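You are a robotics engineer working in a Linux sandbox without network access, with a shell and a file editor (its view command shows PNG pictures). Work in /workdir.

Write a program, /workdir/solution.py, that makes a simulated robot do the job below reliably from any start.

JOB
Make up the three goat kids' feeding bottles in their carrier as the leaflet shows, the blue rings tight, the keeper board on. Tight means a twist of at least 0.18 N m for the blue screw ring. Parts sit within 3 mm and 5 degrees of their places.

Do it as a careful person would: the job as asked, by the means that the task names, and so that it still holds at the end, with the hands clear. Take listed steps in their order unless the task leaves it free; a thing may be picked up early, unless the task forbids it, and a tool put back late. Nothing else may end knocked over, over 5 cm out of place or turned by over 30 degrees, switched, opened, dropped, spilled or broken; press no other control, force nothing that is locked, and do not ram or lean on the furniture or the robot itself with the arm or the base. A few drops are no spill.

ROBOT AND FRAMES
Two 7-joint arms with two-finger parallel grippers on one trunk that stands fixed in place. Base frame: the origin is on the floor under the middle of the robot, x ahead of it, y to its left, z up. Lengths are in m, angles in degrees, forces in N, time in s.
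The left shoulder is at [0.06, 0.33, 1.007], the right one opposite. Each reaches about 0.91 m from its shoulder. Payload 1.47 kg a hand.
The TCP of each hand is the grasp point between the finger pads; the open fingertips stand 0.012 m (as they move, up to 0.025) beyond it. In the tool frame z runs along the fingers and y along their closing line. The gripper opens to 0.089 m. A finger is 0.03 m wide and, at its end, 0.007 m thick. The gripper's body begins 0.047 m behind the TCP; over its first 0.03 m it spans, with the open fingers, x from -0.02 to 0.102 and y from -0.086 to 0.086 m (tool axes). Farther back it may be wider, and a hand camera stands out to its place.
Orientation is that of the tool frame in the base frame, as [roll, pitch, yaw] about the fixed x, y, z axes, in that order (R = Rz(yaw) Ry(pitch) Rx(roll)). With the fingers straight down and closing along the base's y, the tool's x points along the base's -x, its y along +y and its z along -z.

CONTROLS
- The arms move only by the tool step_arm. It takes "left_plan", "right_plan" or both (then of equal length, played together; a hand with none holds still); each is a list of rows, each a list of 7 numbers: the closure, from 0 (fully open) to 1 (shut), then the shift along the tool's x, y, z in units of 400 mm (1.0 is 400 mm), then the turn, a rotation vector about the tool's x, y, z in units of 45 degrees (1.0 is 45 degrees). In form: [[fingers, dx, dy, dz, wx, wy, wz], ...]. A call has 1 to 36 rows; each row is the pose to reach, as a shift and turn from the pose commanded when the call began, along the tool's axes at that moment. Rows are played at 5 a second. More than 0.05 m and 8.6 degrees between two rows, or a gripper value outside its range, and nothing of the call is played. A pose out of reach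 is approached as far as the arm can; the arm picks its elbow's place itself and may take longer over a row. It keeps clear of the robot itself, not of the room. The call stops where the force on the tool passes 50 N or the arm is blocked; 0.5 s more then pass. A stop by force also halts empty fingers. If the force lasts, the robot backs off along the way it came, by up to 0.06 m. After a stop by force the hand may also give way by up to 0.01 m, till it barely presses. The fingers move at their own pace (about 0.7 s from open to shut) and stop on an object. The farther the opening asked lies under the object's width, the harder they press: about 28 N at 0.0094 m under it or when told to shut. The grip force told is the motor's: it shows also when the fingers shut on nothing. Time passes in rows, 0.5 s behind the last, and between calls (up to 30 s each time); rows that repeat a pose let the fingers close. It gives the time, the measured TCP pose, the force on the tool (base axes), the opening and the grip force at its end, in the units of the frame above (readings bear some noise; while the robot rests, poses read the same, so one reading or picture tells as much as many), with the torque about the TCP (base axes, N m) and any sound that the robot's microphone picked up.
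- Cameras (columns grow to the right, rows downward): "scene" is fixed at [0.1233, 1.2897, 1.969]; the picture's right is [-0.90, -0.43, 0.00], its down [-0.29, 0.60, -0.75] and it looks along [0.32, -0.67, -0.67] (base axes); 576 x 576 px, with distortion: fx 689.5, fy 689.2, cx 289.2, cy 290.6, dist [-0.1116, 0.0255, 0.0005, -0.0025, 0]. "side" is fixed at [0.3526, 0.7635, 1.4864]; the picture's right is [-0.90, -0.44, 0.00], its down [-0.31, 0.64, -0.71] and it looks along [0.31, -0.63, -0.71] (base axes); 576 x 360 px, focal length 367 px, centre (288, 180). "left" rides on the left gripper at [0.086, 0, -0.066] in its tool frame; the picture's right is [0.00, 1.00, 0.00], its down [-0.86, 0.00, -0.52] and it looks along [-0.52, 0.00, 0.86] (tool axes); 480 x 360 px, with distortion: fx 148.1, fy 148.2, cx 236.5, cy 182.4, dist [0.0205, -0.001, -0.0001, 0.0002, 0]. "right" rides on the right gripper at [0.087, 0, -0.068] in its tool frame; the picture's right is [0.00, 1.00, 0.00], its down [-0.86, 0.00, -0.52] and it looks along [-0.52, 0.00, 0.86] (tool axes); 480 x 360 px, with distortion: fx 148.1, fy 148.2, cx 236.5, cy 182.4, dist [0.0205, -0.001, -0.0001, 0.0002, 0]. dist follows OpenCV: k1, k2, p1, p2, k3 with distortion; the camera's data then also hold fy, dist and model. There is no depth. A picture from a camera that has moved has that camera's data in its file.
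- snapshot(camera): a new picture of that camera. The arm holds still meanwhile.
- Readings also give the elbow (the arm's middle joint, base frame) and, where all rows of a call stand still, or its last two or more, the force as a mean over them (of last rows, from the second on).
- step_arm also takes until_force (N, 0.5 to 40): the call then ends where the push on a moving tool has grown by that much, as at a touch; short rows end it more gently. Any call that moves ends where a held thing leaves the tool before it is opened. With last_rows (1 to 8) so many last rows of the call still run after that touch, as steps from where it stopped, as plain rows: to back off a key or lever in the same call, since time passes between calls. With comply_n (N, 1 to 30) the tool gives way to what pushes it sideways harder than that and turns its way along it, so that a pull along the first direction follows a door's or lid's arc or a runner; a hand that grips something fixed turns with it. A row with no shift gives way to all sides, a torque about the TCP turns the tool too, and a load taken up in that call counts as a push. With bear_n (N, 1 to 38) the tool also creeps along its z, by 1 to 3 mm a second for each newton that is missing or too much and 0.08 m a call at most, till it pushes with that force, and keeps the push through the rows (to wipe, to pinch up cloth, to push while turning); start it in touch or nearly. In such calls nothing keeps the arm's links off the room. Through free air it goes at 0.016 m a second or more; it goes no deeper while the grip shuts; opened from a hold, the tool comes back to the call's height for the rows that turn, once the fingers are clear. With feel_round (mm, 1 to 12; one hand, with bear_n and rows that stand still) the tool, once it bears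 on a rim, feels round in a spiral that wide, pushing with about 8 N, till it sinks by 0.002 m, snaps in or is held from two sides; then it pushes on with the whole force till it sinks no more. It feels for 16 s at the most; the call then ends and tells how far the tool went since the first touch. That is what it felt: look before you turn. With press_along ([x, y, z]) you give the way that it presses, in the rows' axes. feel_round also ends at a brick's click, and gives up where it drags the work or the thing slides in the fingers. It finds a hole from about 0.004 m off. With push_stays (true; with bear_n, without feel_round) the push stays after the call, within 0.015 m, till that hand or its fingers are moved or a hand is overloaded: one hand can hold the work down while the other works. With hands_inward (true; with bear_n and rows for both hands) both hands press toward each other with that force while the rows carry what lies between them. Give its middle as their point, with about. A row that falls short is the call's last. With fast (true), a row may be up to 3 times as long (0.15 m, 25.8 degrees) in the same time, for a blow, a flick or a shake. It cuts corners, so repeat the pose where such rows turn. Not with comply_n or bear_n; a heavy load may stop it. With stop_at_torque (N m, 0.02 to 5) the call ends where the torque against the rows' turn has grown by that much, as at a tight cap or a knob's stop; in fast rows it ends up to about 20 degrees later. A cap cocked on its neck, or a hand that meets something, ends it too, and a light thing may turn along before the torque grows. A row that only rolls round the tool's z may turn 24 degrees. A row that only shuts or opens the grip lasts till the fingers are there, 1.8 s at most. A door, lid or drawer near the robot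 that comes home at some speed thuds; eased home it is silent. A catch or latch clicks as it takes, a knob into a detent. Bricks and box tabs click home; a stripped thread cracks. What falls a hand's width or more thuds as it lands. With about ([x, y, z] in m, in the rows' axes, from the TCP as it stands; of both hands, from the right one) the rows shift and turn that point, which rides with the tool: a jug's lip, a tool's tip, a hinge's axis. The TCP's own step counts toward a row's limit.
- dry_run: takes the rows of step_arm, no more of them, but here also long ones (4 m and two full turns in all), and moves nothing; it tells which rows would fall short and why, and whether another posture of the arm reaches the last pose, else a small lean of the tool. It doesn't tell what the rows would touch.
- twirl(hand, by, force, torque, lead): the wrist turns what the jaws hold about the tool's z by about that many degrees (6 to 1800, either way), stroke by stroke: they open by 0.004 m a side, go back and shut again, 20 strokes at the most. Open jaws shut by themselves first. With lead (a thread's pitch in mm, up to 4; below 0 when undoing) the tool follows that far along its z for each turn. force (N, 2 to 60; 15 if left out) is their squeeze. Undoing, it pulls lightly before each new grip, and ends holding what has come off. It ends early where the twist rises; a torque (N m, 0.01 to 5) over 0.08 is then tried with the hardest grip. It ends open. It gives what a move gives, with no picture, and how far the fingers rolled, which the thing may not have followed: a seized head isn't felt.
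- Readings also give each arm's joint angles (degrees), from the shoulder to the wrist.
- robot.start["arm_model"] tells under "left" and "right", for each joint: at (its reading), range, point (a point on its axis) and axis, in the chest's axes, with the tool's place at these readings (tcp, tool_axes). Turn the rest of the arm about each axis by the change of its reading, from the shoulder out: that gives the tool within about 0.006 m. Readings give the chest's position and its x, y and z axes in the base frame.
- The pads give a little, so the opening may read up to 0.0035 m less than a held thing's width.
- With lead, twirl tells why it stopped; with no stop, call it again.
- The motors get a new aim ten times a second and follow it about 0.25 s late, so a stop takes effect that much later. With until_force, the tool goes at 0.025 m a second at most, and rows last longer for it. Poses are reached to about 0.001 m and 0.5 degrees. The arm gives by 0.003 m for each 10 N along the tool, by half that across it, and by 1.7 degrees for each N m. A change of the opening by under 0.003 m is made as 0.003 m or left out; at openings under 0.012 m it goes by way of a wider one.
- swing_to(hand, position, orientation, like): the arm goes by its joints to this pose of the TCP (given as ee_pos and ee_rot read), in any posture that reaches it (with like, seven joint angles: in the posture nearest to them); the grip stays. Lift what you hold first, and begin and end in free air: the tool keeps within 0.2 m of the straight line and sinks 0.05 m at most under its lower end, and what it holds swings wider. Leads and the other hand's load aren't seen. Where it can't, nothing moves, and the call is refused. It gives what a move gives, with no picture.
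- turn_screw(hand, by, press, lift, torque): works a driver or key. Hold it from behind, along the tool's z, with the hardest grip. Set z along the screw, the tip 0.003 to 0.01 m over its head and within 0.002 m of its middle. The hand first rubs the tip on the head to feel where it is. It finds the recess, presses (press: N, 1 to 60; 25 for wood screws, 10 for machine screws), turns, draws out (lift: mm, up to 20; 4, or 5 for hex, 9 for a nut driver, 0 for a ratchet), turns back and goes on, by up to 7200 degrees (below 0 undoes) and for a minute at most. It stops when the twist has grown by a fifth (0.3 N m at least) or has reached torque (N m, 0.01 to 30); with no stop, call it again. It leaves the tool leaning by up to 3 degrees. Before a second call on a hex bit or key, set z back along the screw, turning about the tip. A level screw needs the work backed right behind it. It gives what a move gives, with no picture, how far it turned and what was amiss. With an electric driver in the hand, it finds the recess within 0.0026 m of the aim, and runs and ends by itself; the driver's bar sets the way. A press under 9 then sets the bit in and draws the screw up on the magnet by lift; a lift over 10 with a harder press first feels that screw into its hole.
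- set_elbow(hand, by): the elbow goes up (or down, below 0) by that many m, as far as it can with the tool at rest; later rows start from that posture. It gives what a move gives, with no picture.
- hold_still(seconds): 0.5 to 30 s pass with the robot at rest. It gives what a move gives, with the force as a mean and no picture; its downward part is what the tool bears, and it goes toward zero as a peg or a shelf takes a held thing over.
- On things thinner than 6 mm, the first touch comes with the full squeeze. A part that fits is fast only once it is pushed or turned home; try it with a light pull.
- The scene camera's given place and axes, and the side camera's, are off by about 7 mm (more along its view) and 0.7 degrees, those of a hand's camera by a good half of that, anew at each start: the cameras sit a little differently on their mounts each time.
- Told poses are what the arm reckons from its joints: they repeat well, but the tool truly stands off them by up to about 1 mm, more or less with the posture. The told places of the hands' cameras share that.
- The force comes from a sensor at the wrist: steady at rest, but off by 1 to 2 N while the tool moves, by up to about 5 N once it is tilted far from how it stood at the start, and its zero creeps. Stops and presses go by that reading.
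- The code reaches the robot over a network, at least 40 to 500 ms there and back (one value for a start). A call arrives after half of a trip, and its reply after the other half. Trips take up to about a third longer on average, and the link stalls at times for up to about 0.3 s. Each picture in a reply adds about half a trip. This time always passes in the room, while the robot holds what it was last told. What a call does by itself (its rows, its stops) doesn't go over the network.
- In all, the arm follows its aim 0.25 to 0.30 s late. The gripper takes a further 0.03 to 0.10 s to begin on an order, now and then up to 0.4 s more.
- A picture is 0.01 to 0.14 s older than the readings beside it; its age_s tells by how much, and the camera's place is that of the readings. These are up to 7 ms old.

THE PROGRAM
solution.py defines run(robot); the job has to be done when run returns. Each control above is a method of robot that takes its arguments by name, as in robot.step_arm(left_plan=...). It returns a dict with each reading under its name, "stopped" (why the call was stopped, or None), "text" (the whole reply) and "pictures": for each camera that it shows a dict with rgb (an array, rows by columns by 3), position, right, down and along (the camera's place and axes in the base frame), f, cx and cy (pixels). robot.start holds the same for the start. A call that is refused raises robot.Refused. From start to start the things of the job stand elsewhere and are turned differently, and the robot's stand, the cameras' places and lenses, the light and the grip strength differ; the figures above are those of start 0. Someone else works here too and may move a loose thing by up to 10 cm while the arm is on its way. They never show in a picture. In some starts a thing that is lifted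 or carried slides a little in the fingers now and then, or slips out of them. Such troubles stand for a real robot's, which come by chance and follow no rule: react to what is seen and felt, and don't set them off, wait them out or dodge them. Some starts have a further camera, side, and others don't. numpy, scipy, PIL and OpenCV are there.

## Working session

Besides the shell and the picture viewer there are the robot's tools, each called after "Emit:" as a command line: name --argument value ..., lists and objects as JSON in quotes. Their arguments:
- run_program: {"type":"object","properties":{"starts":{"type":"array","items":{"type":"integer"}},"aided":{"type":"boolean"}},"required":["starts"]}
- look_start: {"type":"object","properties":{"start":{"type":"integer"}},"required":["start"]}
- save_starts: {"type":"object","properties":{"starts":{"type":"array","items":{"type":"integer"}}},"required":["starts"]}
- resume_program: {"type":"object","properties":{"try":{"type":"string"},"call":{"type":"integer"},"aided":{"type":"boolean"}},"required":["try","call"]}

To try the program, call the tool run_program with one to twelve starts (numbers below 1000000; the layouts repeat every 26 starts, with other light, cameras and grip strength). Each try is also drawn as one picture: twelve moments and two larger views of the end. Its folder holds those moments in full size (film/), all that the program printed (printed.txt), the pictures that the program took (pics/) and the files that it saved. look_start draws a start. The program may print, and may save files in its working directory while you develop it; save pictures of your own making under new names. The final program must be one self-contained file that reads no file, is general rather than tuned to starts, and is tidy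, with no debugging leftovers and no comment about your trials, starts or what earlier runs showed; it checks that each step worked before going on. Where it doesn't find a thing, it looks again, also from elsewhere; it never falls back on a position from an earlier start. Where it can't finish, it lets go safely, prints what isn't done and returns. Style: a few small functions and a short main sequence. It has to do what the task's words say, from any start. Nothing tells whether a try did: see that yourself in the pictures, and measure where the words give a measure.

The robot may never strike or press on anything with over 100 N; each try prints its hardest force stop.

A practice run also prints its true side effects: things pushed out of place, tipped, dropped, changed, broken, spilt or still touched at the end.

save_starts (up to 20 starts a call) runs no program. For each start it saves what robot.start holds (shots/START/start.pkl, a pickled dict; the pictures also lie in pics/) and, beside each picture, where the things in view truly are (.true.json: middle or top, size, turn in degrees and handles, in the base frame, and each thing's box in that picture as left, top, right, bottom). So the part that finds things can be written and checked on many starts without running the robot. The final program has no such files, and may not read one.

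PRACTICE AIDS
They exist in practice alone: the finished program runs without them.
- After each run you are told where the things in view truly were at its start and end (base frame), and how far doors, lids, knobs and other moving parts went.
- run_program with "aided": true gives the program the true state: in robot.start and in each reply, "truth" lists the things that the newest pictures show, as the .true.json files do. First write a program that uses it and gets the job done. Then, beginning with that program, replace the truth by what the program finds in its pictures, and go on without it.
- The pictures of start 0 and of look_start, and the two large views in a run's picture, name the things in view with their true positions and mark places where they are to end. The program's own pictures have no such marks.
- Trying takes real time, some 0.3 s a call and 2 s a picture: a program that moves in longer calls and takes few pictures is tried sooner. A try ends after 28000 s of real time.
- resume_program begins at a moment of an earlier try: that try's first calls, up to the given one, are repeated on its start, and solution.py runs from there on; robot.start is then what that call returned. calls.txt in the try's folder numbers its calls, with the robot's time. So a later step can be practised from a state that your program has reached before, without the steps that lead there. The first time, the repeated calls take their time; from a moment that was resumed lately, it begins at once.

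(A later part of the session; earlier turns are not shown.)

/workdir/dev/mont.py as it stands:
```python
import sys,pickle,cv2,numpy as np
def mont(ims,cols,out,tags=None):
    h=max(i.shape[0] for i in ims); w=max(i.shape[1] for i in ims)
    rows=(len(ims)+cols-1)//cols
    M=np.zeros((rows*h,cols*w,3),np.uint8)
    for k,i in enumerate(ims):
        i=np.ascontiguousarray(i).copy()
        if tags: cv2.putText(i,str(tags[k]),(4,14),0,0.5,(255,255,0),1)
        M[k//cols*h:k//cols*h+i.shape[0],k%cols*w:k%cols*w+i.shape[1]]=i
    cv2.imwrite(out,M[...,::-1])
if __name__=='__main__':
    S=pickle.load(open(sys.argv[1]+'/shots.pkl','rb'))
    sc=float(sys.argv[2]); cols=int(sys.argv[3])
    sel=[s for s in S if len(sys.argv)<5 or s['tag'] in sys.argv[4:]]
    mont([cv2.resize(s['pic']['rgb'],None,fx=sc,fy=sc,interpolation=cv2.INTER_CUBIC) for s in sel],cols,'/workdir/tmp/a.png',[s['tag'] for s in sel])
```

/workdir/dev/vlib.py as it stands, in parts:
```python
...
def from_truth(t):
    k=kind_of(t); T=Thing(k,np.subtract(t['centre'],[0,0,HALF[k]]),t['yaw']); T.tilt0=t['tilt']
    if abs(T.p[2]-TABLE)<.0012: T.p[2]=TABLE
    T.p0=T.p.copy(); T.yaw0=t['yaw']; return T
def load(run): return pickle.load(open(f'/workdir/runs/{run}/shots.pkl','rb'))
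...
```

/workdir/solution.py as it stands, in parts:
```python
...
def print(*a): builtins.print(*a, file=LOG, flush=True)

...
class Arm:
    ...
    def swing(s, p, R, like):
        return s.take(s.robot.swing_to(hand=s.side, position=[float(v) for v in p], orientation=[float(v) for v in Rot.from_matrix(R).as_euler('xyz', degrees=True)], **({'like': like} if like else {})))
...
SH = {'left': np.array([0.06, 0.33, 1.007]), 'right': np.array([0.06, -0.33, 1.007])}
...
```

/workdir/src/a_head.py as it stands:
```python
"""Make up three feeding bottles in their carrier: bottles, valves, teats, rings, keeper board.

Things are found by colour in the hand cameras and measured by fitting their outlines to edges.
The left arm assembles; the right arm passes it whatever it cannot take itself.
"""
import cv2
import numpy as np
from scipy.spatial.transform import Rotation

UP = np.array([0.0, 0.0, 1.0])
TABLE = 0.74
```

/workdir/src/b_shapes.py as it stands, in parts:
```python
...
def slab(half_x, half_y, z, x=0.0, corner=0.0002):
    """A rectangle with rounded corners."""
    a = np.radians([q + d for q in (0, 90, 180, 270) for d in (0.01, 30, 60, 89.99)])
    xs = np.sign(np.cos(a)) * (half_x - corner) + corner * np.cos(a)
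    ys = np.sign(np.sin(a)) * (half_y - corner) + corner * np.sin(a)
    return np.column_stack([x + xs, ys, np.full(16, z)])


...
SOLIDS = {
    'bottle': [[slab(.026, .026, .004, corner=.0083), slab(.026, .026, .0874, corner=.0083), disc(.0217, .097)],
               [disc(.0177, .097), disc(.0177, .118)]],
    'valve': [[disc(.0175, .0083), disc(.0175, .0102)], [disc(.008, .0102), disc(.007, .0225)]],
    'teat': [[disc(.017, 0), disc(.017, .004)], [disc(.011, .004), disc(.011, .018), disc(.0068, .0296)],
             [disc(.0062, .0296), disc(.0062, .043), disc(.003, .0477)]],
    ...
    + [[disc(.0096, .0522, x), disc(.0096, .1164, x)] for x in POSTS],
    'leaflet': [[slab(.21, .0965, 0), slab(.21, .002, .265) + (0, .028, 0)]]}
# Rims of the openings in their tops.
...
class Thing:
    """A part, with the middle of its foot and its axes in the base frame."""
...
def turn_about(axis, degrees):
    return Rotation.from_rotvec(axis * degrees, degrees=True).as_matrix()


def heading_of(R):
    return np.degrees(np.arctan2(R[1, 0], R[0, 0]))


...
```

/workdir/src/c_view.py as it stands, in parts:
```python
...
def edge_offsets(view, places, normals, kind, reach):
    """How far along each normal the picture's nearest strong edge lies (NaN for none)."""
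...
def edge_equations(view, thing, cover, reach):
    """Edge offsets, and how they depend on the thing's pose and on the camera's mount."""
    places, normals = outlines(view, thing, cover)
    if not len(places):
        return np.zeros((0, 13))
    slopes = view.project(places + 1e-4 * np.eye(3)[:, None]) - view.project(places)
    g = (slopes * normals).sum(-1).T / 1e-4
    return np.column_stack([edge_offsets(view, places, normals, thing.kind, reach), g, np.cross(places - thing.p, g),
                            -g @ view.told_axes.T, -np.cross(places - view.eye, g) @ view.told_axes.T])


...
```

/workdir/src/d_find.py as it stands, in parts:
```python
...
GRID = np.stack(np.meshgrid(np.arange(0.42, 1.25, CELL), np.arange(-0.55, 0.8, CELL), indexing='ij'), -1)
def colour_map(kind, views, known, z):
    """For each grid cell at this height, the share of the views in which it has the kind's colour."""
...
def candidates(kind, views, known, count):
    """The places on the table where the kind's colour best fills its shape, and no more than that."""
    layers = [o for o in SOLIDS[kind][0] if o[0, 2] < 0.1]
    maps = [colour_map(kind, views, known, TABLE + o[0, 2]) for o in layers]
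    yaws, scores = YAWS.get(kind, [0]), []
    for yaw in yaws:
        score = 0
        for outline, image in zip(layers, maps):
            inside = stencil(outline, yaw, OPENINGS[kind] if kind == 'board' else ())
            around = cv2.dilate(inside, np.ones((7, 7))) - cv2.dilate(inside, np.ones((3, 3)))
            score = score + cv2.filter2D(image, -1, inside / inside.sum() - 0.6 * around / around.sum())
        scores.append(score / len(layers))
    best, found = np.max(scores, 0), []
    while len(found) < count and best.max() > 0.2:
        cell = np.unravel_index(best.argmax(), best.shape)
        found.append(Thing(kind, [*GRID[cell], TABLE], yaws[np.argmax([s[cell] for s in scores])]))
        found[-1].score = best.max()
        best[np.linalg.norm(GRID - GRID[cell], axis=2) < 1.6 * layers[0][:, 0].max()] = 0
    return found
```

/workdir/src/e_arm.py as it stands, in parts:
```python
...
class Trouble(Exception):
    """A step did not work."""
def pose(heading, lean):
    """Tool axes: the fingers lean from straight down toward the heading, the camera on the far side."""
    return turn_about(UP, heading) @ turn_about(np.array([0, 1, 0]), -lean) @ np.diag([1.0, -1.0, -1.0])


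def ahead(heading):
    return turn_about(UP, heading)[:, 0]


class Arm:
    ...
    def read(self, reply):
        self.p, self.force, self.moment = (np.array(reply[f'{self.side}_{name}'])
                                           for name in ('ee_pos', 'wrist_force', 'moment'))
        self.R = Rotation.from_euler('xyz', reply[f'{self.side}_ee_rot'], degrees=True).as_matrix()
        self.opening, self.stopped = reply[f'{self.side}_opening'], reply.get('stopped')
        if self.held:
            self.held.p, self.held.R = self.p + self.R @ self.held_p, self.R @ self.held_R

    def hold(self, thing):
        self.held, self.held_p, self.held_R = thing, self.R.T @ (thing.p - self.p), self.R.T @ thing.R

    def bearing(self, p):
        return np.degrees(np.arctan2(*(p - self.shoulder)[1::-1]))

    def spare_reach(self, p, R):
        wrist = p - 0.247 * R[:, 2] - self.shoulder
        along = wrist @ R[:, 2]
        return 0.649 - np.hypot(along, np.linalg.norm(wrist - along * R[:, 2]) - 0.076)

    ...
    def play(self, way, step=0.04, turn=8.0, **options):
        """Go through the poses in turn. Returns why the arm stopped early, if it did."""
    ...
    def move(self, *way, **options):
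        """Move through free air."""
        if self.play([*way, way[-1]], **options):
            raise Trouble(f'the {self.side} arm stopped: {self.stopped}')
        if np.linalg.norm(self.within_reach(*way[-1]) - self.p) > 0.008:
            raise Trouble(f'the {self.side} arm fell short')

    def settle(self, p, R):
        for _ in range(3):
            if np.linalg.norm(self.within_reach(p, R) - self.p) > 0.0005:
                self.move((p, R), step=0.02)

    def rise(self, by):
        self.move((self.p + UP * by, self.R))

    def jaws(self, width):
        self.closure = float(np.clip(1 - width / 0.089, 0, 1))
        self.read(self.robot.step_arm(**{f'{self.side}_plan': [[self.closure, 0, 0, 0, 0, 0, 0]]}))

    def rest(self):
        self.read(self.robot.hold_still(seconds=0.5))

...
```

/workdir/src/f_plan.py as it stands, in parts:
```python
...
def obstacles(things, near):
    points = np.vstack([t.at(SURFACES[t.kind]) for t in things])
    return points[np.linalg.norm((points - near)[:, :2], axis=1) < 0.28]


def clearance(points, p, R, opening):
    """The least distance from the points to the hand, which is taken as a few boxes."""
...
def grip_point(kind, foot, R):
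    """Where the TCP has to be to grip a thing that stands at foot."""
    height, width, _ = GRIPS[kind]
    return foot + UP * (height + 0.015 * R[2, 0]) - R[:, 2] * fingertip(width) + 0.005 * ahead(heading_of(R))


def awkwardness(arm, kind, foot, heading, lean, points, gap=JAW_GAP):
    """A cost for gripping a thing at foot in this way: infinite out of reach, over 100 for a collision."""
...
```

```bash
cd /workdir && cat >> src/d_find.py <<'E'


def measure(thing, views, others, **options):
    """Refine the thing's pose. Returns False, and leaves the pose, if the pictures do not show it there."""
    trial = copy.copy(thing)
    fit([trial], views, [t for t in others if t is not thing], **options)
    thing.seen, thing.support = trial.seen, trial.support
    if trial.support > 0.55:
        thing.p, thing.R = trial.p, trial.R
    return trial.support > 0.55


def find(kind, views, known, count=1):
    """Things of this kind that stand on the table and are not among the known ones."""
    found = []
    for thing in candidates(kind, views, known, count + 3):
        if len(found) < count and measure(thing, views, known + found, reaches=(10, 6, 4, 3, 2, 2)):
            if all(np.linalg.norm(thing.p - t.p) > 0.03 for t in known + found):
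                found.append(thing)
    return found
E
python3 - <<'E'
s=open('/workdir/src/a_head.py').read().replace("import cv2\n","import copy\n\nimport cv2\n").replace("from scipy.spatial.transform","from scipy.spatial import cKDTree\nfrom scipy.spatial.transform")
open('/workdir/src/a_head.py','w').write(s)
s=open('/workdir/src/d_find.py').read()
s=s.replace("""    best, found = np.max(scores, 0), []
""","""    best, found = np.max(scores, 0) * (GRID[..., 0] > (0.75 if kind == 'leaflet' else 0.5)), []
""").replace("        found[-1].score = best.max()\n","")
open('/workdir/src/d_find.py','w').write(s)
E
cat > src/g_job.py <<'E'


# ---------------------------------------------------------------- the job

COUNTS = {'carrier': 1, 'board': 1, 'ring': 3, 'valve': 3, 'teat': 3, 'leaflet': 1, 'bottle': 3}
# Per kind: height of its foot over the carrier's when seated, and how far above that it first may touch.
SEATS = {'bottle': (.015, .040), 'valve': (.125, .011), 'teat': (.135, .016), 'ring': (.125, .018),
         'board': (.116, .028)}
# Poses for looking over the table: x, y, z, heading, lean.
LOOKOUTS = {'left': [(.66, .17, .95, -15, 5), (.62, .20, .95, -75, 25), (.62, .16, .95, 0, 40),
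                     (.62, .22, .95, 55, 20), (.62, .42, .98, 0, 30)],
            'right': [(.64, -.20, .92, 20, 45), (.64, -.12, .92, 70, 15), (.62, -.16, .92, -30, 25),
                      (.55, -.30, .98, 10, 30)]}
IN_HAND = (.001, .001, .006, .03, .03, .03)
TIGHT = 0.26


class Job:
    def __init__(self, robot):
        self.left, self.right = Arm(robot, 'left'), Arm(robot, 'right')
        self.loose, self.stacks = [], {x: [] for x in POCKETS}

    @property
    def things(self):
        return self.loose + [t for stack in self.stacks.values() for t in stack]

    def others(self, thing):
        return [t for t in self.things if t is not thing]

    def of_kind(self, kind):
        return [t for t in self.loose if t.kind == kind]

    @property
    def carrier(self):
        return self.of_kind('carrier')[0]

    def to_come(self):
        """The bottles with their teats as they will stand in the carrier."""
        return [Thing(kind, self.carrier.at((x, 0, SEATS[kind][0])), self.carrier.yaw)
                for x in POCKETS for kind in ('bottle', 'teat')]

    # ------------------------------------------------------------ looking

    def tour(self, arm, shift=0.0):
        self.give_way(arm)
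        views = []
        for x, y, z, heading, lean in LOOKOUTS[arm.side]:
            self.travel(arm, np.array([x + shift, y, max(z, self.headroom(arm) - 0.01)]), pose(heading, lean))
            views.append(arm.look())
        return views

    def survey(self):
        """Find everything, and find how each hand camera sits on its bracket."""
        for arm in (self.left, self.right):
            arm.swing(*self.home(arm))
        tours = [self.tour(arm) for arm in (self.right, self.left)]
        views = tours[0] + tours[1]
        marks = [t for kind in ('carrier', 'board', 'ring', 'valve', 'teat')
                 for t in candidates(kind, views, [], COUNTS[kind])]
        for tour in tours:
            fit(marks, tour, mount=True, reaches=(10, 8, 6, 4, 3, 2, 2, 2))
        for shift in (0.04, -0.05, None):
            for kind, count in COUNTS.items():
                self.loose += find(kind, views, self.loose, count - len(self.of_kind(kind)))
            missing = [k for k, count in COUNTS.items() if k != 'leaflet' and len(self.of_kind(k)) < count]
            if not missing:
                return
            if shift:
                views = self.tour(self.right, shift) + self.tour(self.left, shift)
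        raise Trouble('not found: ' + ', '.join(missing))

    def refresh(self, views):
        """Measure the things on the table anew and follow any that were moved. Returns those seen."""
        held = (self.left.held, self.right.held)
        standing = [t for t in self.loose if t not in held and t.kind != 'leaflet']
        was = copy.copy(self.carrier)
        seen = [t for t in standing if measure(t, views, self.things)]
        for thing in standing:
            if thing not in seen and thing.seen > 30:
                for found in find(thing.kind, views, self.others(thing)):
                    thing.p, thing.R = found.p, found.R
                    seen.append(thing)
        if np.linalg.norm(self.carrier.p - was.p) > 0.004:
            for thing in self.things[len(self.loose):]:
                thing.p, thing.R = self.carrier.at((thing.p - was.p) @ was.R), self.carrier.R @ was.R.T @ thing.R
        return seen

    def search(self, thing):
        """Look all over the table for a thing that is not where it was."""
        for arm in (self.left, self.right):
            for found in find(thing.kind, self.tour(arm), self.others(thing)):
                thing.p, thing.R = found.p, found.R
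                return
        raise Trouble(f'a {thing.kind} is lost or has fallen over')

    # ------------------------------------------------------------ moving about

    def home(self, arm):
        return np.array([0.5, 0.42 * arm.sign, 1.0]), pose(0, 25)

    def give_way(self, arm):
        """Take the other arm out of this one's way."""
        other = self.right if arm is self.left else self.left
        if np.linalg.norm(other.p - self.home(other)[0]) > 0.03:
            self.travel(other, *self.home(other))

    def headroom(self, arm):
        """The height of the TCP at which the hand and its load pass over everything."""
        top = max([TABLE + 0.135] + [t.at(SURFACES[t.kind])[:, 2].max() for t in self.others(arm.held)
                                     if t.kind != 'leaflet'])
        return top + 0.02 + max(0.03, arm.p[2] - arm.held.p[2] if arm.held else 0)

    def travel(self, arm, p, R):
        if np.linalg.norm((p - arm.p)[:2]) < 0.015 and abs(heading_of(R @ arm.R.T)) < 8:
            return arm.move((p, R))
        z = self.headroom(arm)
        start, end = (q + UP * max(0, z - q[2]) for q in (arm.p, p))
        arm.move((start, arm.R), (end, R), *[(end, R)] * int(p[2] < z - 0.02), (p, R))

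    # ------------------------------------------------------------ taking and putting

    def best_grip(self, arm, thing, more=()):
        """The easiest heading and lean to take a thing with, and its cost."""
        points = obstacles(self.others(thing) + list(more), thing.p)
        if thing.kind == 'board':
            ways = [((thing.yaw + 180) % 180 - 180, lean) for lean in (10, 15)]
        else:
            ways = [(arm.bearing(thing.p) + twist, lean) for twist in range(-70, 71, 10)
                    for lean in range(15, 31 if arm is self.left else 46, 5)]
        costs = [awkwardness(arm, thing.kind, thing.p, *way, points) + self.seating_cost(thing, *way) for way in ways]
        return min(zip(costs, ways))

    def seating_cost(self, thing, heading, lean):
        """Square things keep their yaw in the hand, so their grip has to suit the carrier as well."""
        if thing.kind not in ('bottle', 'board'):
            return 0
        x = 0 if thing.kind == 'board' else next(x for x in POCKETS[::-1] if not self.stacks[x])
        foot = self.carrier.at((x, 0, SEATS[thing.kind][0]))
        return min(50, awkwardness(self.left, thing.kind, foot, heading + self.carrier.yaw - thing.yaw, lean,
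                                   obstacles(self.others(thing), foot), 0.006))

    def choose_arm(self, thing):
        cost = self.best_grip(self.left, thing)[0]
        if thing.kind in ('bottle', 'board') or cost < 12 or cost <= self.best_grip(self.right, thing)[0]:
            return self.left
        return self.right

    def try_to_take(self, arm, thing):
        """One go at gripping a thing. Returns False if it was not where it was expected."""
        cost, way = self.best_grip(arm, thing)
        if cost > 100:
            raise Trouble(f'there is no room to grip a {thing.kind}')
        R, (_, width, squeeze) = pose(*way), GRIPS[thing.kind]
        self.give_way(arm)
        arm.closure = 1 - (width + JAW_GAP) / 0.089
        self.travel(arm, grip_point(thing.kind, thing.p, R) + UP * HOVER, R)
        for allowed in (0.01, 0.003):
            expected = thing.p
            if thing not in self.refresh([arm.look()]):
                arm.rise(HOVER)
                if thing not in self.refresh([arm.look()]):
                    self.search(thing)
                return False
            p = grip_point(thing.kind, thing.p, R)
            if np.linalg.norm(thing.p - expected) > allowed or clearance(
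                    obstacles(self.others(thing), p), p, R, arm.opening) < 0.001:
                return False
            if arm.p[2] > p[2] + 0.01:
                arm.move((p + UP * 0.025, R))
                if arm.play([(p, R)], until_force=6):
                    arm.rise(HOVER)
                    return False
        arm.settle(p, R)
        arm.jaws(squeeze)
        if abs(arm.opening - width) > 0.003:
            arm.jaws(width + JAW_GAP)
            arm.rise(HOVER)
            return False
        arm.hold(thing)
        arm.held_p[1] = 0
        if thing.kind == 'board':
            arm.held_R = arm.R.T @ turn_about(UP, heading_of(arm.R))
        arm.rise(0.02)
        return True

    def take(self, thing):
        """Pick a thing up with the arm that suits it, and return that arm."""
        for _ in range(8):
            arm = self.choose_arm(thing)
            if self.try_to_take(arm, thing):
                return arm
        raise Trouble(f'could not grip a {thing.kind}')

    def check_grip(self, arm, view):
        """See how the held thing sits in the fingers now."""
        thing = arm.held
        if arm.opening < GRIPS[thing.kind][1] - 0.004:
            raise Trouble(f'a {thing.kind} slipped out of the fingers')
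        trial = copy.copy(thing)
        if measure(trial, [view], [], freedom=IN_HAND, reaches=(8, 6, 4, 3, 2, 2)):
            if np.linalg.norm(trial.p - thing.p) > 0.002:
                thing.p, thing.R = trial.p, trial.R
                arm.hold(thing)

    def lower(self, arm, foot, R, gap):
        """Lower the held thing onto its place. Returns how far short of it the thing came to rest."""
        p = foot - R @ arm.held_p
        if not arm.play([(p + UP * gap, R)], until_force=6):
            arm.settle(p + UP * gap, R)
            arm.play([(p - UP * 0.006, R)], until_force=7 if arm.held.kind in ('bottle', 'board') else 4)
        return arm.held.p[2] - foot[2]

    def let_go(self, arm):
        width = GRIPS[arm.held.kind][1]
        arm.held = None
        arm.jaws(width + 0.007)
        arm.rise(HOVER)

    def free_spot(self, arm, lean):
        """A clear place on the table for the held thing, from which the left arm can take it."""
        thing, spots = arm.held, []
        points = np.vstack([t.at(SURFACES[t.kind]) for t in self.others(thing) + self.to_come()])
        tree, rim = cKDTree(points[:, :2]), (SOLIDS[thing.kind][0][0] @ thing.R.T)[:, :2]
        for x in np.arange(0.56, 0.8, 0.02):
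            for y in np.arange(-0.2, 0.6, 0.02):
                foot, room = np.array([x, y, TABLE]), tree.query(np.vstack([rim, rim / 2]) + (x, y))[0].min()
                if room > 0.015:
                    near = points[np.linalg.norm(points - foot, axis=1) < 0.28]
                    cost = sum(awkwardness(a, thing.kind, foot, a.bearing(foot), t, near)
                               for a, t in ((arm, lean), (self.left, 20)))
                    spots.append((cost + 0.1 / min(room, 0.06) + np.linalg.norm(foot - thing.p), x, y))
        if not spots or min(spots)[0] > 100:
            raise Trouble(f'there is no free place for a {thing.kind}')
        return np.array([*min(spots)[1:], TABLE])

    def set_down(self, arm):
        """Stand the held thing on a free place on the table."""
        thing, lean = arm.held, np.degrees(np.arcsin(arm.R[2, 0]))
        foot = self.free_spot(arm, lean)
        R = pose(heading_of(arm.R) if thing.kind == 'board' else arm.bearing(foot), lean)
        self.travel(arm, foot - R @ arm.held_p + UP * 0.03, R)
        self.check_grip(arm, arm.look())
        self.lower(arm, foot, R, 0.008)
        thing.p, thing.R = np.array([*thing.p[:2], TABLE]), turn_about(UP, thing.yaw)
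        self.let_go(arm)

    def clear_carrier(self):
        """Move away the small parts that could not be reached once the bottles stand in the carrier."""
        for thing in [t for t in self.loose if t.kind in ('valve', 'teat', 'ring')]:
            if min(self.best_grip(arm, thing, self.to_come())[0] for arm in (self.left, self.right)) > 25:
                self.set_down(self.take(thing))

    def fetch(self, kind):
        """Get a thing of this kind into the left hand."""
        thing = min(self.of_kind(kind), key=lambda t: (self.best_grip(self.left, t)[0], t.p[0]))
        for _ in range(3):
            if self.take(thing) is self.left:
                return thing
            self.set_down(self.right)
        raise Trouble(f'could not pass a {kind} to the left hand')

    def seat_pose(self, thing, foot):
        """The tool's axes for seating the held thing upright."""
        arm = self.left
        upright = turn_about(UP, self.carrier.yaw) @ arm.held_R.T
        if thing.kind in ('bottle', 'board'):
            return upright
        lean, points = np.degrees(np.arcsin(upright[2, 0])), obstacles(self.others(thing), foot)
        heading = min(arm.bearing(foot) + np.arange(-40, 41, 10),
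                      key=lambda h: awkwardness(arm, thing.kind, foot, h, lean, points[
                          np.linalg.norm((points - foot)[:, :2], axis=1) > 0.033], 0.007))
        return turn_about(UP, heading - heading_of(upright)) @ upright

    def seat_of(self, kind, x):
        foot = self.carrier.at((x, 0, SEATS[kind][0]))
        if kind in ('valve', 'teat', 'ring'):
            foot[:2] = self.stacks[x][1 if kind == 'teat' else 0].p[:2]
        return foot

    def aim(self, thing, x):
        """Look at the seat from just in front of it, with the held thing in the same picture."""
        arm = self.left
        for _ in range(4):
            foot = self.seat_of(thing.kind, x)
            R = self.seat_pose(thing, foot)
            p = foot - R @ arm.held_p
            back = 0.1 * ahead(heading_of(R) + 90) if thing.kind == 'board' else 0.045 * ahead(heading_of(R))
            self.travel(arm, np.array([*p[:2], self.headroom(arm)]) - back, R)
            view = arm.look()
            self.check_grip(arm, view)
            seen = self.carrier in self.refresh([view])
            if thing.kind not in ('bottle', 'board'):
                seen = [measure(t, [view], self.things) for t in self.stacks[x][:2]][-1 if thing.kind == 'teat' else 0]
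            if seen and np.linalg.norm(self.seat_of(thing.kind, x) - foot) < 0.01:
                return self.seat_of(thing.kind, x)
        raise Trouble(f'could not see the place for a {thing.kind}')

    def put_on(self, thing, x):
        """Seat the held thing in the carrier. It is still held afterwards."""
        arm = self.left
        for _ in range(3):
            foot = self.aim(thing, x)
            R = self.seat_pose(thing, foot)
            p = foot - R @ arm.held_p
            arm.move((np.array([*p[:2], arm.p[2]]), R))
            if abs(self.lower(arm, foot, R, SEATS[thing.kind][1])) < 0.003:
                thing.p[2] = foot[2]
                return
        raise Trouble(f'a {thing.kind} does not go home')

    # ------------------------------------------------------------ screwing

    def turn_ring(self, foot, heading, lean, sink=0.0, step=8.0, **options):
        """Turn the hand about the ring's axis."""
        arm, start = self.left, heading_of(self.left.R)
        offset, shares = arm.R.T @ (foot - arm.p), np.linspace(0, 1, int(abs(heading - start) / step) + 2)[1:]
        way = [pose(start + (heading - start) * s, lean) for s in shares]
        return arm.play([(foot - UP * sink * s - R @ offset, R) for s, R in zip(shares, way)], turn=step + 0.5, **options)

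    def twist(self, foot):
        arm = self.left
        arm.rest()
        return (arm.moment + np.cross(arm.p - foot, arm.force))[2]

    def regrip_ring(self, foot, heading, lean):
        arm = self.left
        arm.jaws(0.051)
        self.turn_ring(foot, heading, lean, step=20, fast=True)
        R = pose(heading, lean)
        arm.settle(grip_point('ring', foot + UP * max(0, TABLE + 0.121 - foot[2]), R), R)

    def screw(self, ring):
        """Screw the ring down stroke by stroke, and prove it tight by the twist that it holds at rest."""
        arm, foot, lean, turned = self.left, ring.p.copy(), 20, 0.0
        arm.held = None
        headings = [h for h in arm.bearing(foot) + np.arange(-60, 71, 5)
                    if arm.spare_reach(grip_point('ring', foot, pose(h, lean)), pose(h, lean)) > 0.012]
        self.turn_ring(foot, heading_of(arm.R) - 30, np.degrees(np.arcsin(arm.R[2, 0])), 0.001)
        while turned < 1500:
            self.regrip_ring(foot, headings[-1], lean)
            slack = self.twist(foot)
            arm.jaws(0)
            if abs(arm.opening - GRIPS['ring'][1]) > 0.003:
                raise Trouble('a ring is not on its bottle')
            if self.turn_ring(foot, headings[0], lean, 0.0015, stop_at_torque=0.17):
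                for _ in range(6):
                    if self.twist(foot) - slack > TIGHT:
                        ring.p = np.array([*foot[:2], TABLE + 0.119])
                        arm.held = ring
                        return turned + headings[-1] - heading_of(arm.R)
                    self.turn_ring(foot, heading_of(arm.R) - 2, lean)
            turned += headings[-1] - heading_of(arm.R)
            foot[2] = max(TABLE + 0.119, ring.p[2] - 0.003 * turned / 360)
        raise Trouble('a ring does not come tight')

    # ------------------------------------------------------------ steps

    def fit_part(self, kind, x):
        thing = self.fetch(kind)
        self.put_on(thing, x)
        if kind == 'ring':
            self.screw(thing)
        foot = thing.p.copy()
        self.let_go(self.left)
        thing.p, thing.R = foot, turn_about(UP, thing.yaw)
        if not measure(thing, [self.left.look()], self.things) or np.linalg.norm(thing.p - foot) > 0.004:
            raise Trouble(f'a {kind} did not stay in its place')
        self.loose.remove(thing)
        self.stacks[x].append(thing)


def run(robot):
    job = Job(robot)
    try:
        job.survey()
        job.clear_carrier()
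        for kind in ('bottle', 'valve', 'teat', 'ring'):
            for x in POCKETS[::-1]:
                job.fit_part(kind, x)
        job.fit_part('board', 0.0)
        job.give_way(job.right)
    except Trouble as trouble:
        print('Not done:', trouble)
E
cat > dev/harness.py <<'E'


# ======== dev harness (aided) ========
import pickle, builtins, time, traceback
LOG = open('log.txt', 'w'); SH = open('shots.pkl', 'wb')
def log(*a): builtins.print('%6.1f' % G['clock'], *a, file=LOG, flush=True)
G = dict(clock=0., truth=[], job=None, n=0, stack=[], calls=0)
KIND = {'carrier': 'carrier', 'feeding': 'bottle', 'valve': 'valve', 'teat': 'teat', 'ring': 'ring', 'keeper': 'board', 'leaflet': 'leaflet'}
HALF = {'carrier': .0675, 'bottle': .059, 'valve': .0114, 'teat': .024, 'ring': .011, 'board': .006, 'leaflet': .133}
def mm(v): return '[' + ' '.join('%.1f' % (1000 * x) for x in v) + ']'
def true_of(t):
    c = t.at((0, 0, HALF[t.kind])); ts = [u for u in G['truth'] if any(k in u['name'] and v == t.kind for k, v in KIND.items())]
    if not ts: return None, None
    u = min(ts, key=lambda u: np.linalg.norm(u['centre'] - c)); return u, c - u['centre']
def err(t):
    u, e = true_of(t)
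    if u is None: return t.kind + ' no-truth'
    return '%s e%s tilt%d%s s%.2f/%d' % (t.kind, mm(e), u['tilt'], ' y%.1f' % ((t.yaw - u['yaw'] + 45) % 90 - 45) if t.kind in YAWS else '', getattr(t, 'support', -1), getattr(t, 'seen', -1))
class Spy:
    def __init__(s, r): s.r = r; s.start = r.start; s.Refused = r.Refused
    def __getattr__(s, n):
        def f(**kw):
            r = getattr(s.r, n)(**kw); G['calls'] += 1
            G['clock'] = r.get('clock', G['clock'])
            if 'truth' in r and n == 'snapshot': G['truth'] = r['truth']
            if n != 'snapshot':
                G['last'] = r
                for l in r['text'].split('\n'):
                    if l and not l.startswith(('left', 'right', 'chest', 'clock', 'stops so far')) and 'changed by as much' not in l and 'torque grew' not in l: log('   TEXT', G['calls'], l[:160])
            return r
        return f
_look = Arm.look
def look(s):
    v = _look(s); j = G['job']; G['n'] += 1
    pic = dict(v.picture); pic['rgb'] = cv2.imencode('.png', pic['rgb'])[1]
    pickle.dump(dict(n=G['n'], tag='/'.join(G['stack']), cam=s.side, pic=pic, p=s.p, R=s.R, opening=s.opening, truth=G['truth'], mount=s.mount.copy(), clock=G['clock'],
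                     things=[(t.kind, t.p.copy(), t.R.copy(), t is s.held) for t in j.things]), SH); SH.flush()
    if s.held:
        u, e = true_of(s.held)
        if u is None or np.linalg.norm(e) > .0025 or u['tilt'] > 2: log('   SLIP? #%d' % G['n'], err(s.held), 'open', s.opening)
    return v
Arm.look = look
def wrap(name, after=None):
    f = getattr(Job, name)
    def g(s, *a, **k):
        G['job'] = s; G['stack'].append(name)
        try: r = f(s, *a, **k)
        except Trouble as t: log('TROUBLE in', name, t); raise
        finally: G['stack'].pop()
        if after: after(s, r, *a)
        return r
    setattr(Job, name, g)
def q(arm): return 'q' + str([round(x) for x in G['last'][arm.side + '_joint angles']]).replace(' ', '')
wrap('survey', lambda s, r: log('survey', [t.kind[0] + '%.2f' % t.support for t in s.things], 'mounts', [(mm(a.mount[:3]), np.degrees(a.mount[3:]).round(2).tolist()) for a in (s.left, s.right)]))
wrap('try_to_take', lambda s, r, arm, t: log('take #%d' % G['n'], arm.side, r, t.kind, t.p.round(3), 'h%.0f l%.0f' % (heading_of(arm.R), np.degrees(np.arcsin(arm.R[2, 0]))), 'open', arm.opening, q(arm), 's%.2f/%d' % (t.support, t.seen)))
def after_aim(s, r, t, x):
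    tg = s.carrier if t.kind in ('bottle', 'board') else s.stacks[x][1 if t.kind == 'teat' else 0]; a, b = true_of(t)[1], true_of(tg)[1]
    log(' aim #%d' % G['n'], 'held', err(t), '| target', err(tg), '| MISS', mm((b - a)[:2]) if a is not None and b is not None else None)
wrap('aim', after_aim)
wrap('lower', lambda s, r, arm, foot, *a: log('  lower short %.1f' % (r * 1000), 'lat', mm((arm.held.p - foot)[:2]), 'f', arm.force, 'stop', bool(arm.stopped), q(arm), 'call', G['calls']))
wrap('set_down', lambda s, r, arm: log('set_down', arm.side, arm.p.round(3)))
wrap('twist', lambda s, r, foot: log('    twist %.3f h%.0f' % (r, heading_of(s.left.R)), 'f', s.left.force, 'z %.4f' % s.left.p[2], 'open', s.left.opening))
wrap('screw', lambda s, r, ring: log('  screwed', r))
wrap('fit_part', lambda s, r, kind, x: log('DONE #%d' % G['n'], err(s.stacks[x][-1]), true_of(s.stacks[x][-1])[0] and true_of(s.stacks[x][-1])[0]['centre'], 'call', G['calls']))
for n in ('search', 'tour', 'put_on', 'fetch', 'clear_carrier'): wrap(n)
_run = run
def run(robot):
    t0 = time.process_time()
    try: _run(Spy(robot))
    except Exception: log(traceback.format_exc()); builtins.print('CRASH')
    log('END cpu %.0f' % (time.process_time() - t0))
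E
cat > dev/mk <<'E'
#!/bin/bash
# dev/mk [h] : build solution.py (h = with the dev harness)
cd /workdir; cat src/*.py > solution.py; [ "$1" = h ] && cat dev/harness.py >> solution.py; python3 -m py_compile solution.py; wc -l solution.py
E
chmod +x dev/mk; dev/mk h
cat > /tmp/t7.py <<'E'
exec(open('/workdir/dev/vlib.py').read())
L=pickle.load(open('tmp/layouts.pkl','rb'))
COUNTS = {'carrier': 1, 'board': 1, 'ring': 3, 'valve': 3, 'teat': 3, 'leaflet': 1, 'bottle': 3}
for st in (1,3,10,13,15,19,22,24):
    S=load(f'013_start{st}'); mounts={'left':np.zeros(6),'right':np.zeros(6)}
    tours=[[view(s,mounts[c]) for s in S if s['tag']=='cal' and s['cam']==c] for c in ('right','left')]; V=tours[0]+tours[1]; TT=[from_truth(t) for t in L[st]]; t0=time.time(); out=[]
    marks=[t for k in ('carrier','board','ring','valve','teat') for t in candidates(k,V,[],COUNTS[k])]
    for tour in tours: fit(marks,tour,mount=True,reaches=(10,8,6,4,3,2,2,2))
    T=[]
    for kind,n in COUNTS.items():
        c=find(kind,V,T,n); T+=c
        out.append(kind+' '+' '.join('%.2f/%d'%(t.support,1000*min([np.linalg.norm(t.p-u.p) for u in TT if u.kind==kind]+[9])) for t in c))
    print(st,round(time.time()-t0,1),' | '.join(out),[(t.p.round(3),t.yaw.round()) for t in T if t.kind=='leaflet'])
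E
python3 /tmp/t7.py
```

```text
909 solution.py
1 6.4 carrier 0.90/0 | board 1.00/0 | ring 0.99/1 0.89/1 0.97/0 | valve 0.97/1 0.98/1 0.98/1 | teat 0.88/1 0.95/0 0.94/0 | leaflet 0.88/9000 | bottle 0.99/0 0.96/1 0.95/0 [(array([1.035, 0.151, 0.74 ]), np.float64(-97.0))]
3 6.7 carrier 0.94/0 | board 1.00/0 | ring 1.00/1 0.97/1 0.93/0 | valve 0.95/0 0.98/0 0.98/0 | teat 0.90/0 0.87/0 0.96/0 | leaflet  | bottle 0.95/0 0.90/1 0.92/1 []
10 6.9 carrier 0.84/1 | board 0.91/1 | ring 0.87/1 0.91/1 0.85/1 | valve 0.97/1 0.98/0 0.95/1 | teat 0.93/1 0.93/1 0.94/2 | leaflet 0.83/9000 | bottle 0.91/1 0.85/1 [(array([1.068, 0.13 , 0.74 ]), np.float64(-103.0))]
13 7.4 carrier 0.71/0 | board 0.73/1 | ring 0.78/1 0.96/2 0.76/3 | valve 0.81/0 0.78/0 0.88/1 | teat 0.85/1 0.79/1 0.93/2 | leaflet  | bottle 0.96/0 0.82/0 0.99/0 []
15 7.1 carrier 0.87/1 | board 0.96/1 | ring 0.86/2 0.84/2 0.82/0 | valve 0.98/0 0.98/1 0.97/0 | teat 0.94/1 0.99/1 0.92/1 | leaflet 0.90/9000 | bottle 0.66/3 0.93/1 0.90/1 [(array([1.001, 0.188, 0.74 ]), np.float64(-108.0))]
19 8.1 carrier 0.93/1 | board 0.99/1 | ring 0.90/0 0.93/0 0.94/0 | valve 0.98/0 0.95/1 0.94/0 | teat 0.91/1 0.89/1 0.93/0 | leaflet  | bottle 0.94/1 0.88/1 []
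22 7.2 carrier 0.83/0 | board 0.86/0 | ring 0.91/2 0.90/1 0.89/2 | valve 0.97/0 0.97/1 0.95/1 | teat 0.83/1 0.90/1 0.85/1 | leaflet 0.71/9000 | bottle 0.92/1 0.98/0 0.94/1 [(array([1.038, 0.059, 0.74 ]), np.float64(-97.0))]
24 7.0 carrier 0.84/0 | board 0.90/0 | ring 0.85/2 0.86/1 0.70/1 | valve 0.97/0 0.96/0 0.97/1 | teat 0.93/1 0.89/1 0.95/1 | leaflet  | bottle 0.99/0 0.97/0 0.87/0 []
```

```bash
cd /workdir && cat > /tmp/t7b.py <<'E'
exec(open('/workdir/dev/vlib.py').read())
L=pickle.load(open('tmp/layouts.pkl','rb')); ims=[]
COUNTS = {'carrier': 1, 'board': 1, 'ring': 3, 'valve': 3, 'teat': 3}
for st in (3,10,19,24):
    S=load(f'013_start{st}'); mounts={'left':np.zeros(6),'right':np.zeros(6)}
    tours=[[view(s,mounts[c]) for s in S if s['tag']=='cal' and s['cam']==c] for c in ('right','left')]; V=tours[0]+tours[1]; TT=[from_truth(t) for t in L[st]]; t0=time.time(); out=[]
    marks=[t for k in ('carrier','board','ring','valve','teat') for t in candidates(k,V,[],COUNTS[k])]
    for tour in tours: fit(marks,tour,mount=True,reaches=(10,8,6,4,3,2,2,2))
    for k in ('leaflet','bottle'):
      for t in candidates(k,V,marks,3 if k=='leaflet' else 6):
        p=t.p.copy(),t.yaw; fit([t],V,marks,reaches=(10,6,4,3,2,2)); print(st,k,p[0].round(3),round(p[1]),t.p.round(3),t.yaw.round(),round(t.support,2),t.seen)
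    print([t.p for t in TT if t.kind=='bottle'])
    for k,z in (('leaflet',TABLE),('bottle',TABLE+.004),('bottle',TABLE+.09)):
        ims.append(np.dstack([np.uint8(255*colour_map(k,V,marks,z))[::-1,::-1]]*3))
mont(ims,3,'tmp/a.png')
E
python3 /tmp/t7b.py
```

```text
3 leaflet [1.04  0.406 0.74 ] -86 [1.034 0.401 0.74 ] -84.0 0.11 263
3 leaflet [ 1.188 -0.458  0.74 ] -50 [ 1.195 -0.453  0.74 ] -47.0 0.13 161
3 leaflet [1.052 0.07  0.74 ] -90 [1.05  0.074 0.74 ] -91.0 0.08 370
3 bottle [0.616 0.33  0.74 ] -80 [0.617 0.328 0.74 ] -78.0 0.95 502
3 bottle [0.708 0.398 0.74 ] -80 [0.706 0.397 0.74 ] -98.0 0.9 594
3 bottle [0.7   0.534 0.74 ] -80 [0.696 0.53  0.74 ] -87.0 0.74 315
3 bottle [0.88  0.066 0.74 ] -80 [0.874 0.07  0.74 ] -87.0 0.11 864
3 bottle [0.88 0.11 0.74] -125 [0.879 0.112 0.74 ] -126.0 0.09 802
3 bottle [0.904 0.286 0.74 ] -65 [0.904 0.286 0.74 ] -68.0 0.15 555
[array([0.617, 0.328, 0.74 ]), array([0.697, 0.531, 0.74 ]), array([0.708, 0.397, 0.74 ])]
10 leaflet [1.068 0.134 0.74 ] -102 [1.068 0.13  0.74 ] -103.0 0.83 349
10 leaflet [ 1.188 -0.454  0.74 ] -50 [ 1.198 -0.453  0.74 ] -46.0 0.17 144
10 leaflet [1.196 0.446 0.74 ] -122 [1.193 0.45  0.74 ] -118.0 0.1 58
10 bottle [0.596 0.398 0.74 ] -80 [0.598 0.399 0.74 ] -81.0 0.91 555
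10 bottle [0.588 0.498 0.74 ] -80 [0.588 0.495 0.74 ] -73.0 0.34 476
10 bottle [0.804 0.394 0.74 ] -65 [0.808 0.396 0.74 ] -72.0 0.85 526
10 bottle [0.588 0.454 0.74 ] -65 [0.59  0.455 0.74 ] -65.0 0.19 566
10 bottle [0.572 0.538 0.74 ] -65 [0.575 0.538 0.74 ] -55.0 0.2 427
10 bottle [0.608 0.358 0.74 ] -65 [0.607 0.36  0.74 ] -74.0 0.16 513
[array([0.597, 0.4  , 0.74 ]), array([0.587, 0.495, 0.74 ]), array([0.807, 0.397, 0.74 ])]
19 leaflet [1.064 0.194 0.74 ] -90 [1.07  0.201 0.74 ] -93.0 0.11 286
19 leaflet [ 1.196 -0.458  0.74 ] -50 [ 1.201 -0.455  0.74 ] -46.0 0.15 143
19 leaflet [1.156 0.518 0.74 ] -130 [1.159 0.51  0.74 ] -133.0 0.1 132
19 bottle [0.664 0.534 0.74 ] -80 [0.659 0.529 0.74 ] -74.0 0.45 361
19 bottle [0.552 0.398 0.74 ] -80 [0.551 0.398 0.74 ] -87.0 0.94 400
19 bottle [0.888 0.042 0.74 ] -125 [0.884 0.044 0.74 ] -123.0 0.13 806
19 bottle [0.72  0.382 0.74 ] -95 [0.721 0.385 0.74 ] -91.0 0.88 538
19 bottle [0.896 0.086 0.74 ] -65 [0.893 0.089 0.74 ] -71.0 0.19 747
19 bottle [0.988 0.038 0.74 ] -65 [0.991 0.035 0.74 ] -77.0 0.09 359
[array([0.55 , 0.399, 0.74 ]), array([0.66 , 0.529, 0.74 ]), array([0.72 , 0.386, 0.74 ])]
24 leaflet [ 1.188 -0.458  0.74 ] -50 [ 1.195 -0.452  0.74 ] -46.0 0.1 161
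24 leaflet [1.068 0.214 0.74 ] -90 [1.073 0.223 0.74 ] -91.0 0.14 277
24 leaflet [1.156 0.542 0.74 ] -122 [1.169 0.529 0.74 ] -128.0 0.12 116
24 bottle [0.732 0.526 0.74 ] -95 [0.729 0.52  0.74 ] -89.0 0.99 323
24 bottle [0.548 0.39  0.74 ] -80 [0.549 0.39  0.74 ] -90.0 0.97 385
24 bottle [0.808 0.31  0.74 ] -110 [0.805 0.309 0.74 ] -97.0 0.87 902
24 bottle [0.996 0.126 0.74 ] -80 [0.991 0.126 0.74 ] -76.0 0.17 335
24 bottle [0.992 0.17  0.74 ] -95 [0.98  0.172 0.74 ] -79.0 0.17 369
24 bottle [0.72  0.486 0.74 ] -95 [0.724 0.489 0.74 ] -108.0 0.3 381
[array([0.549, 0.39 , 0.74 ]), array([0.729, 0.52 , 0.74 ]), array([0.806, 0.309, 0.74 ])]
```

View /workdir/tmp/a.png

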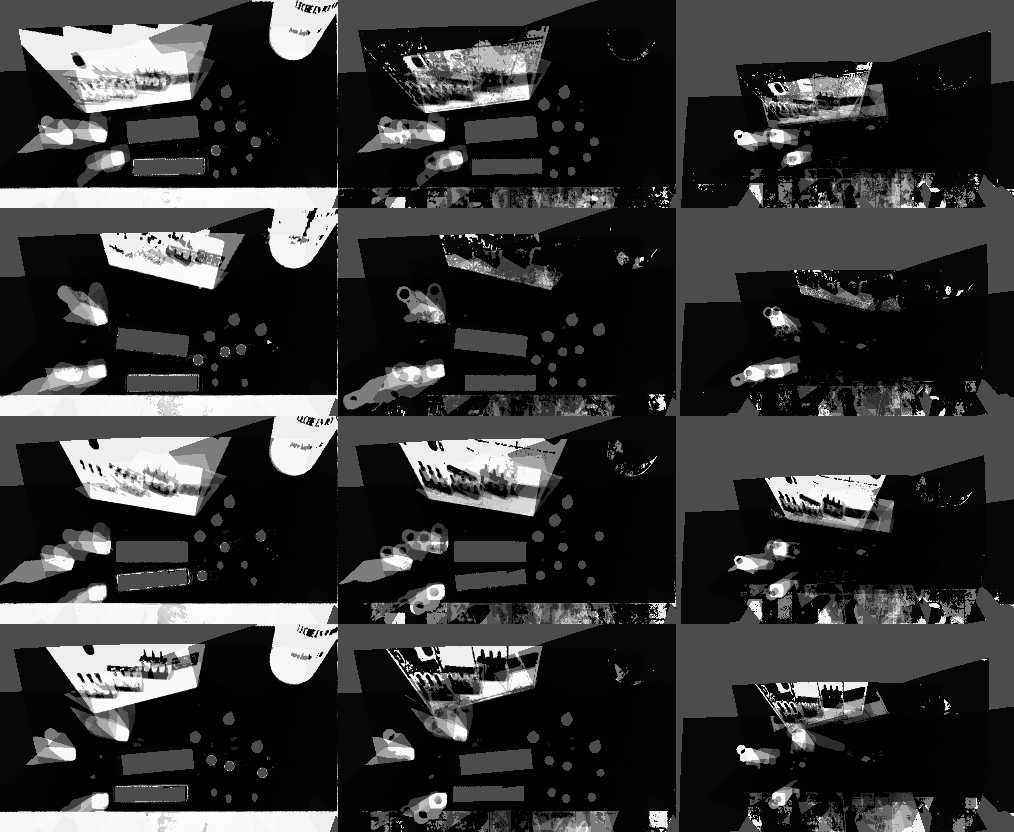

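```bash
cd /workdir && python3 - <<'E'
s=open('src/b_shapes.py').read()
s=s.replace("'leaflet': [[slab(.21, .0965, 0), slab(.21, .002, .265) + (0, .028, 0)]]}","'leaflet': [[slab(.21, .008, 0) - (0, .0885, 0)], [slab(.21, .0965, 0), slab(.21, .002, .265) + (0, .028, 0)]]}")
open('src/b_shapes.py','w').write(s)
s=open('src/d_find.py').read()
s=s.replace("< 1.6 * layers[0][:, 0].max()]","< 0.035]").replace("    layers = [o for o in SOLIDS[kind][0] if o[0, 2] < 0.1]\n","    layers = SOLIDS[kind][0]\n")
open('src/d_find.py','w').write(s)
s=open('src/c_view.py').read()
s=s.replace("""    return np.column_stack([edge_offsets(view, places, normals, thing.kind, reach), g, np.cross(places - thing.p, g),
                            -g @ view.told_axes.T, -np.cross(places - view.eye, g) @ view.told_axes.T])
""","""    rows = np.column_stack([edge_offsets(view, places, normals, thing.kind, reach), g, np.cross(places - thing.p, g),
                            -g @ view.told_axes.T, -np.cross(places - view.eye, g) @ view.told_axes.T])
    return rows / np.maximum(1, np.linalg.norm(g, axis=1) / 1000)[:, None]
""").replace('''"""Edge offsets, and how they''','''"""Edge offsets (in pixels or mm, whichever is coarser), and how they''').replace("and how they depend on the thing's pose and on the camera's mount.","and their slopes by pose and mount.")
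open('src/c_view.py','w').write(s)
E
python3 /tmp/t7.py | cut -c1-260; python3 dev/acc.py | tail -16
```

```text
1 7.1 carrier 0.90/0 | board 1.00/0 | ring 0.99/1 0.89/1 0.97/0 | valve 0.97/1 0.98/1 0.98/1 | teat 0.88/1 0.94/0 0.93/0 | leaflet 0.91/9000 | bottle 0.99/0 0.96/1 0.97/0 [(array([1.035, 0.15 , 0.74 ]), np.float64(-97.0))]
3 7.6 carrier 0.94/0 | board 1.00/0 | ring 0.99/1 0.98/1 0.92/0 | valve 0.96/0 0.98/0 0.99/1 | teat 0.92/0 0.89/0 0.96/0 | leaflet 0.90/9000 | bottle 0.92/1 0.96/0 0.92/1 [(array([0.921, 0.255, 0.74 ]), np.float64(-82.0))]
10 8.3 carrier 0.84/1 | board 0.92/1 | ring 0.87/1 0.91/1 0.86/1 | valve 0.99/1 0.97/0 0.95/1 | teat 0.94/1 0.92/1 0.95/2 | leaflet 0.84/9000 | bottle 0.93/1 0.85/1 [(array([1.068, 0.129, 0.74 ]), np.float64(-103.0))]
13 7.4 carrier 0.71/0 | board 0.73/1 | ring 0.78/1 0.95/2 0.76/3 | valve 0.82/0 0.82/0 0.88/1 | teat 0.84/1 0.79/1 0.94/2 | leaflet 0.64/9000 | bottle 0.96/0 0.82/0 0.98/0 [(array([0.906, 0.283, 0.74 ]), np.float64(-91.0))]
15 6.5 carrier 0.87/1 | board 0.96/1 | ring 0.86/2 0.85/2 0.84/0 | valve 0.98/0 0.98/1 0.98/0 | teat 0.95/1 0.99/1 0.93/1 | leaflet 0.95/9000 | bottle 0.67/2 0.96/1 0.90/1 [(array([1.001, 0.188, 0.74 ]), np.float64(-108.0))]
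19 7.0 carrier 0.93/1 | board 0.99/1 | ring 0.89/0 0.94/0 0.95/0 | valve 0.98/0 0.94/1 0.93/1 | teat 0.91/1 0.89/1 0.93/0 | leaflet 0.95/9000 | bottle 0.95/1 0.89/1 [(array([0.981, 0.212, 0.74 ]), np.float64(-99.0))]
22 6.9 carrier 0.83/0 | board 0.86/0 | ring 0.91/2 0.92/1 0.90/2 | valve 0.97/0 0.97/1 0.93/1 | teat 0.82/1 0.91/1 0.87/1 | leaflet 0.80/9000 | bottle 0.94/1 0.98/0 0.95/1 [(array([1.038, 0.06 , 0.74 ]), np.float64(-97.0))]
24 7.3 carrier 0.84/0 | board 0.90/0 | ring 0.86/2 0.87/1 0.71/1 | valve 0.97/0 0.96/0 0.96/1 | teat 0.93/1 0.88/1 0.93/1 | leaflet 0.83/9000 | bottle 0.88/0 0.99/0 0.97/0 [(array([1.039, 0.239, 0.74 ]), np.float64(-76.0))]
24 mount err [-0.3  0.3 -0.1] [ 0.01 -0.01 -0.  ] mean pos err [-0.2  0.4  0. ]
('bottle', 'hover') 24 [0.03 0.15] [0.68 0.44]
('bottle', 'around') 24 [0.08 0.31] [0.69 0.48]
('carrier', 'lookbottle') 19 [ 0.1  -0.21] [0.94 0.73]
('board', 'hover') 8 [-0.02  0.07] [0.58 0.47]
('board', 'around') 8 [-0.06  0.22] [0.54 0.43]
('valve', 'hover') 5 [-0.14  0.17] [0.58 0.3 ]
('valve', 'around') 5 [-0.09  0.45] [0.74 0.29]
('bottle', 'lookvalve') 4 [0.09 0.34] [0.72 0.2 ]
('teat', 'hover') 5 [0.21 0.39] [0.61 0.19]
('teat', 'around') 5 [-0.01  0.49] [0.58 0.29]
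('ring', 'hover') 5 [0.06 0.32] [0.41 0.54]
('ring', 'around') 5 [0.1  0.33] [0.37 0.46]
('teat', 'lookring') 3 [-0.25  0.67] [0.86 0.34]
('valve', 'lookteat') 3 [0.15 0.5 ] [0.59 0.46]
('carrier', 'lookboard') 1 [-0.6  -1.07] [0. 0.]
```

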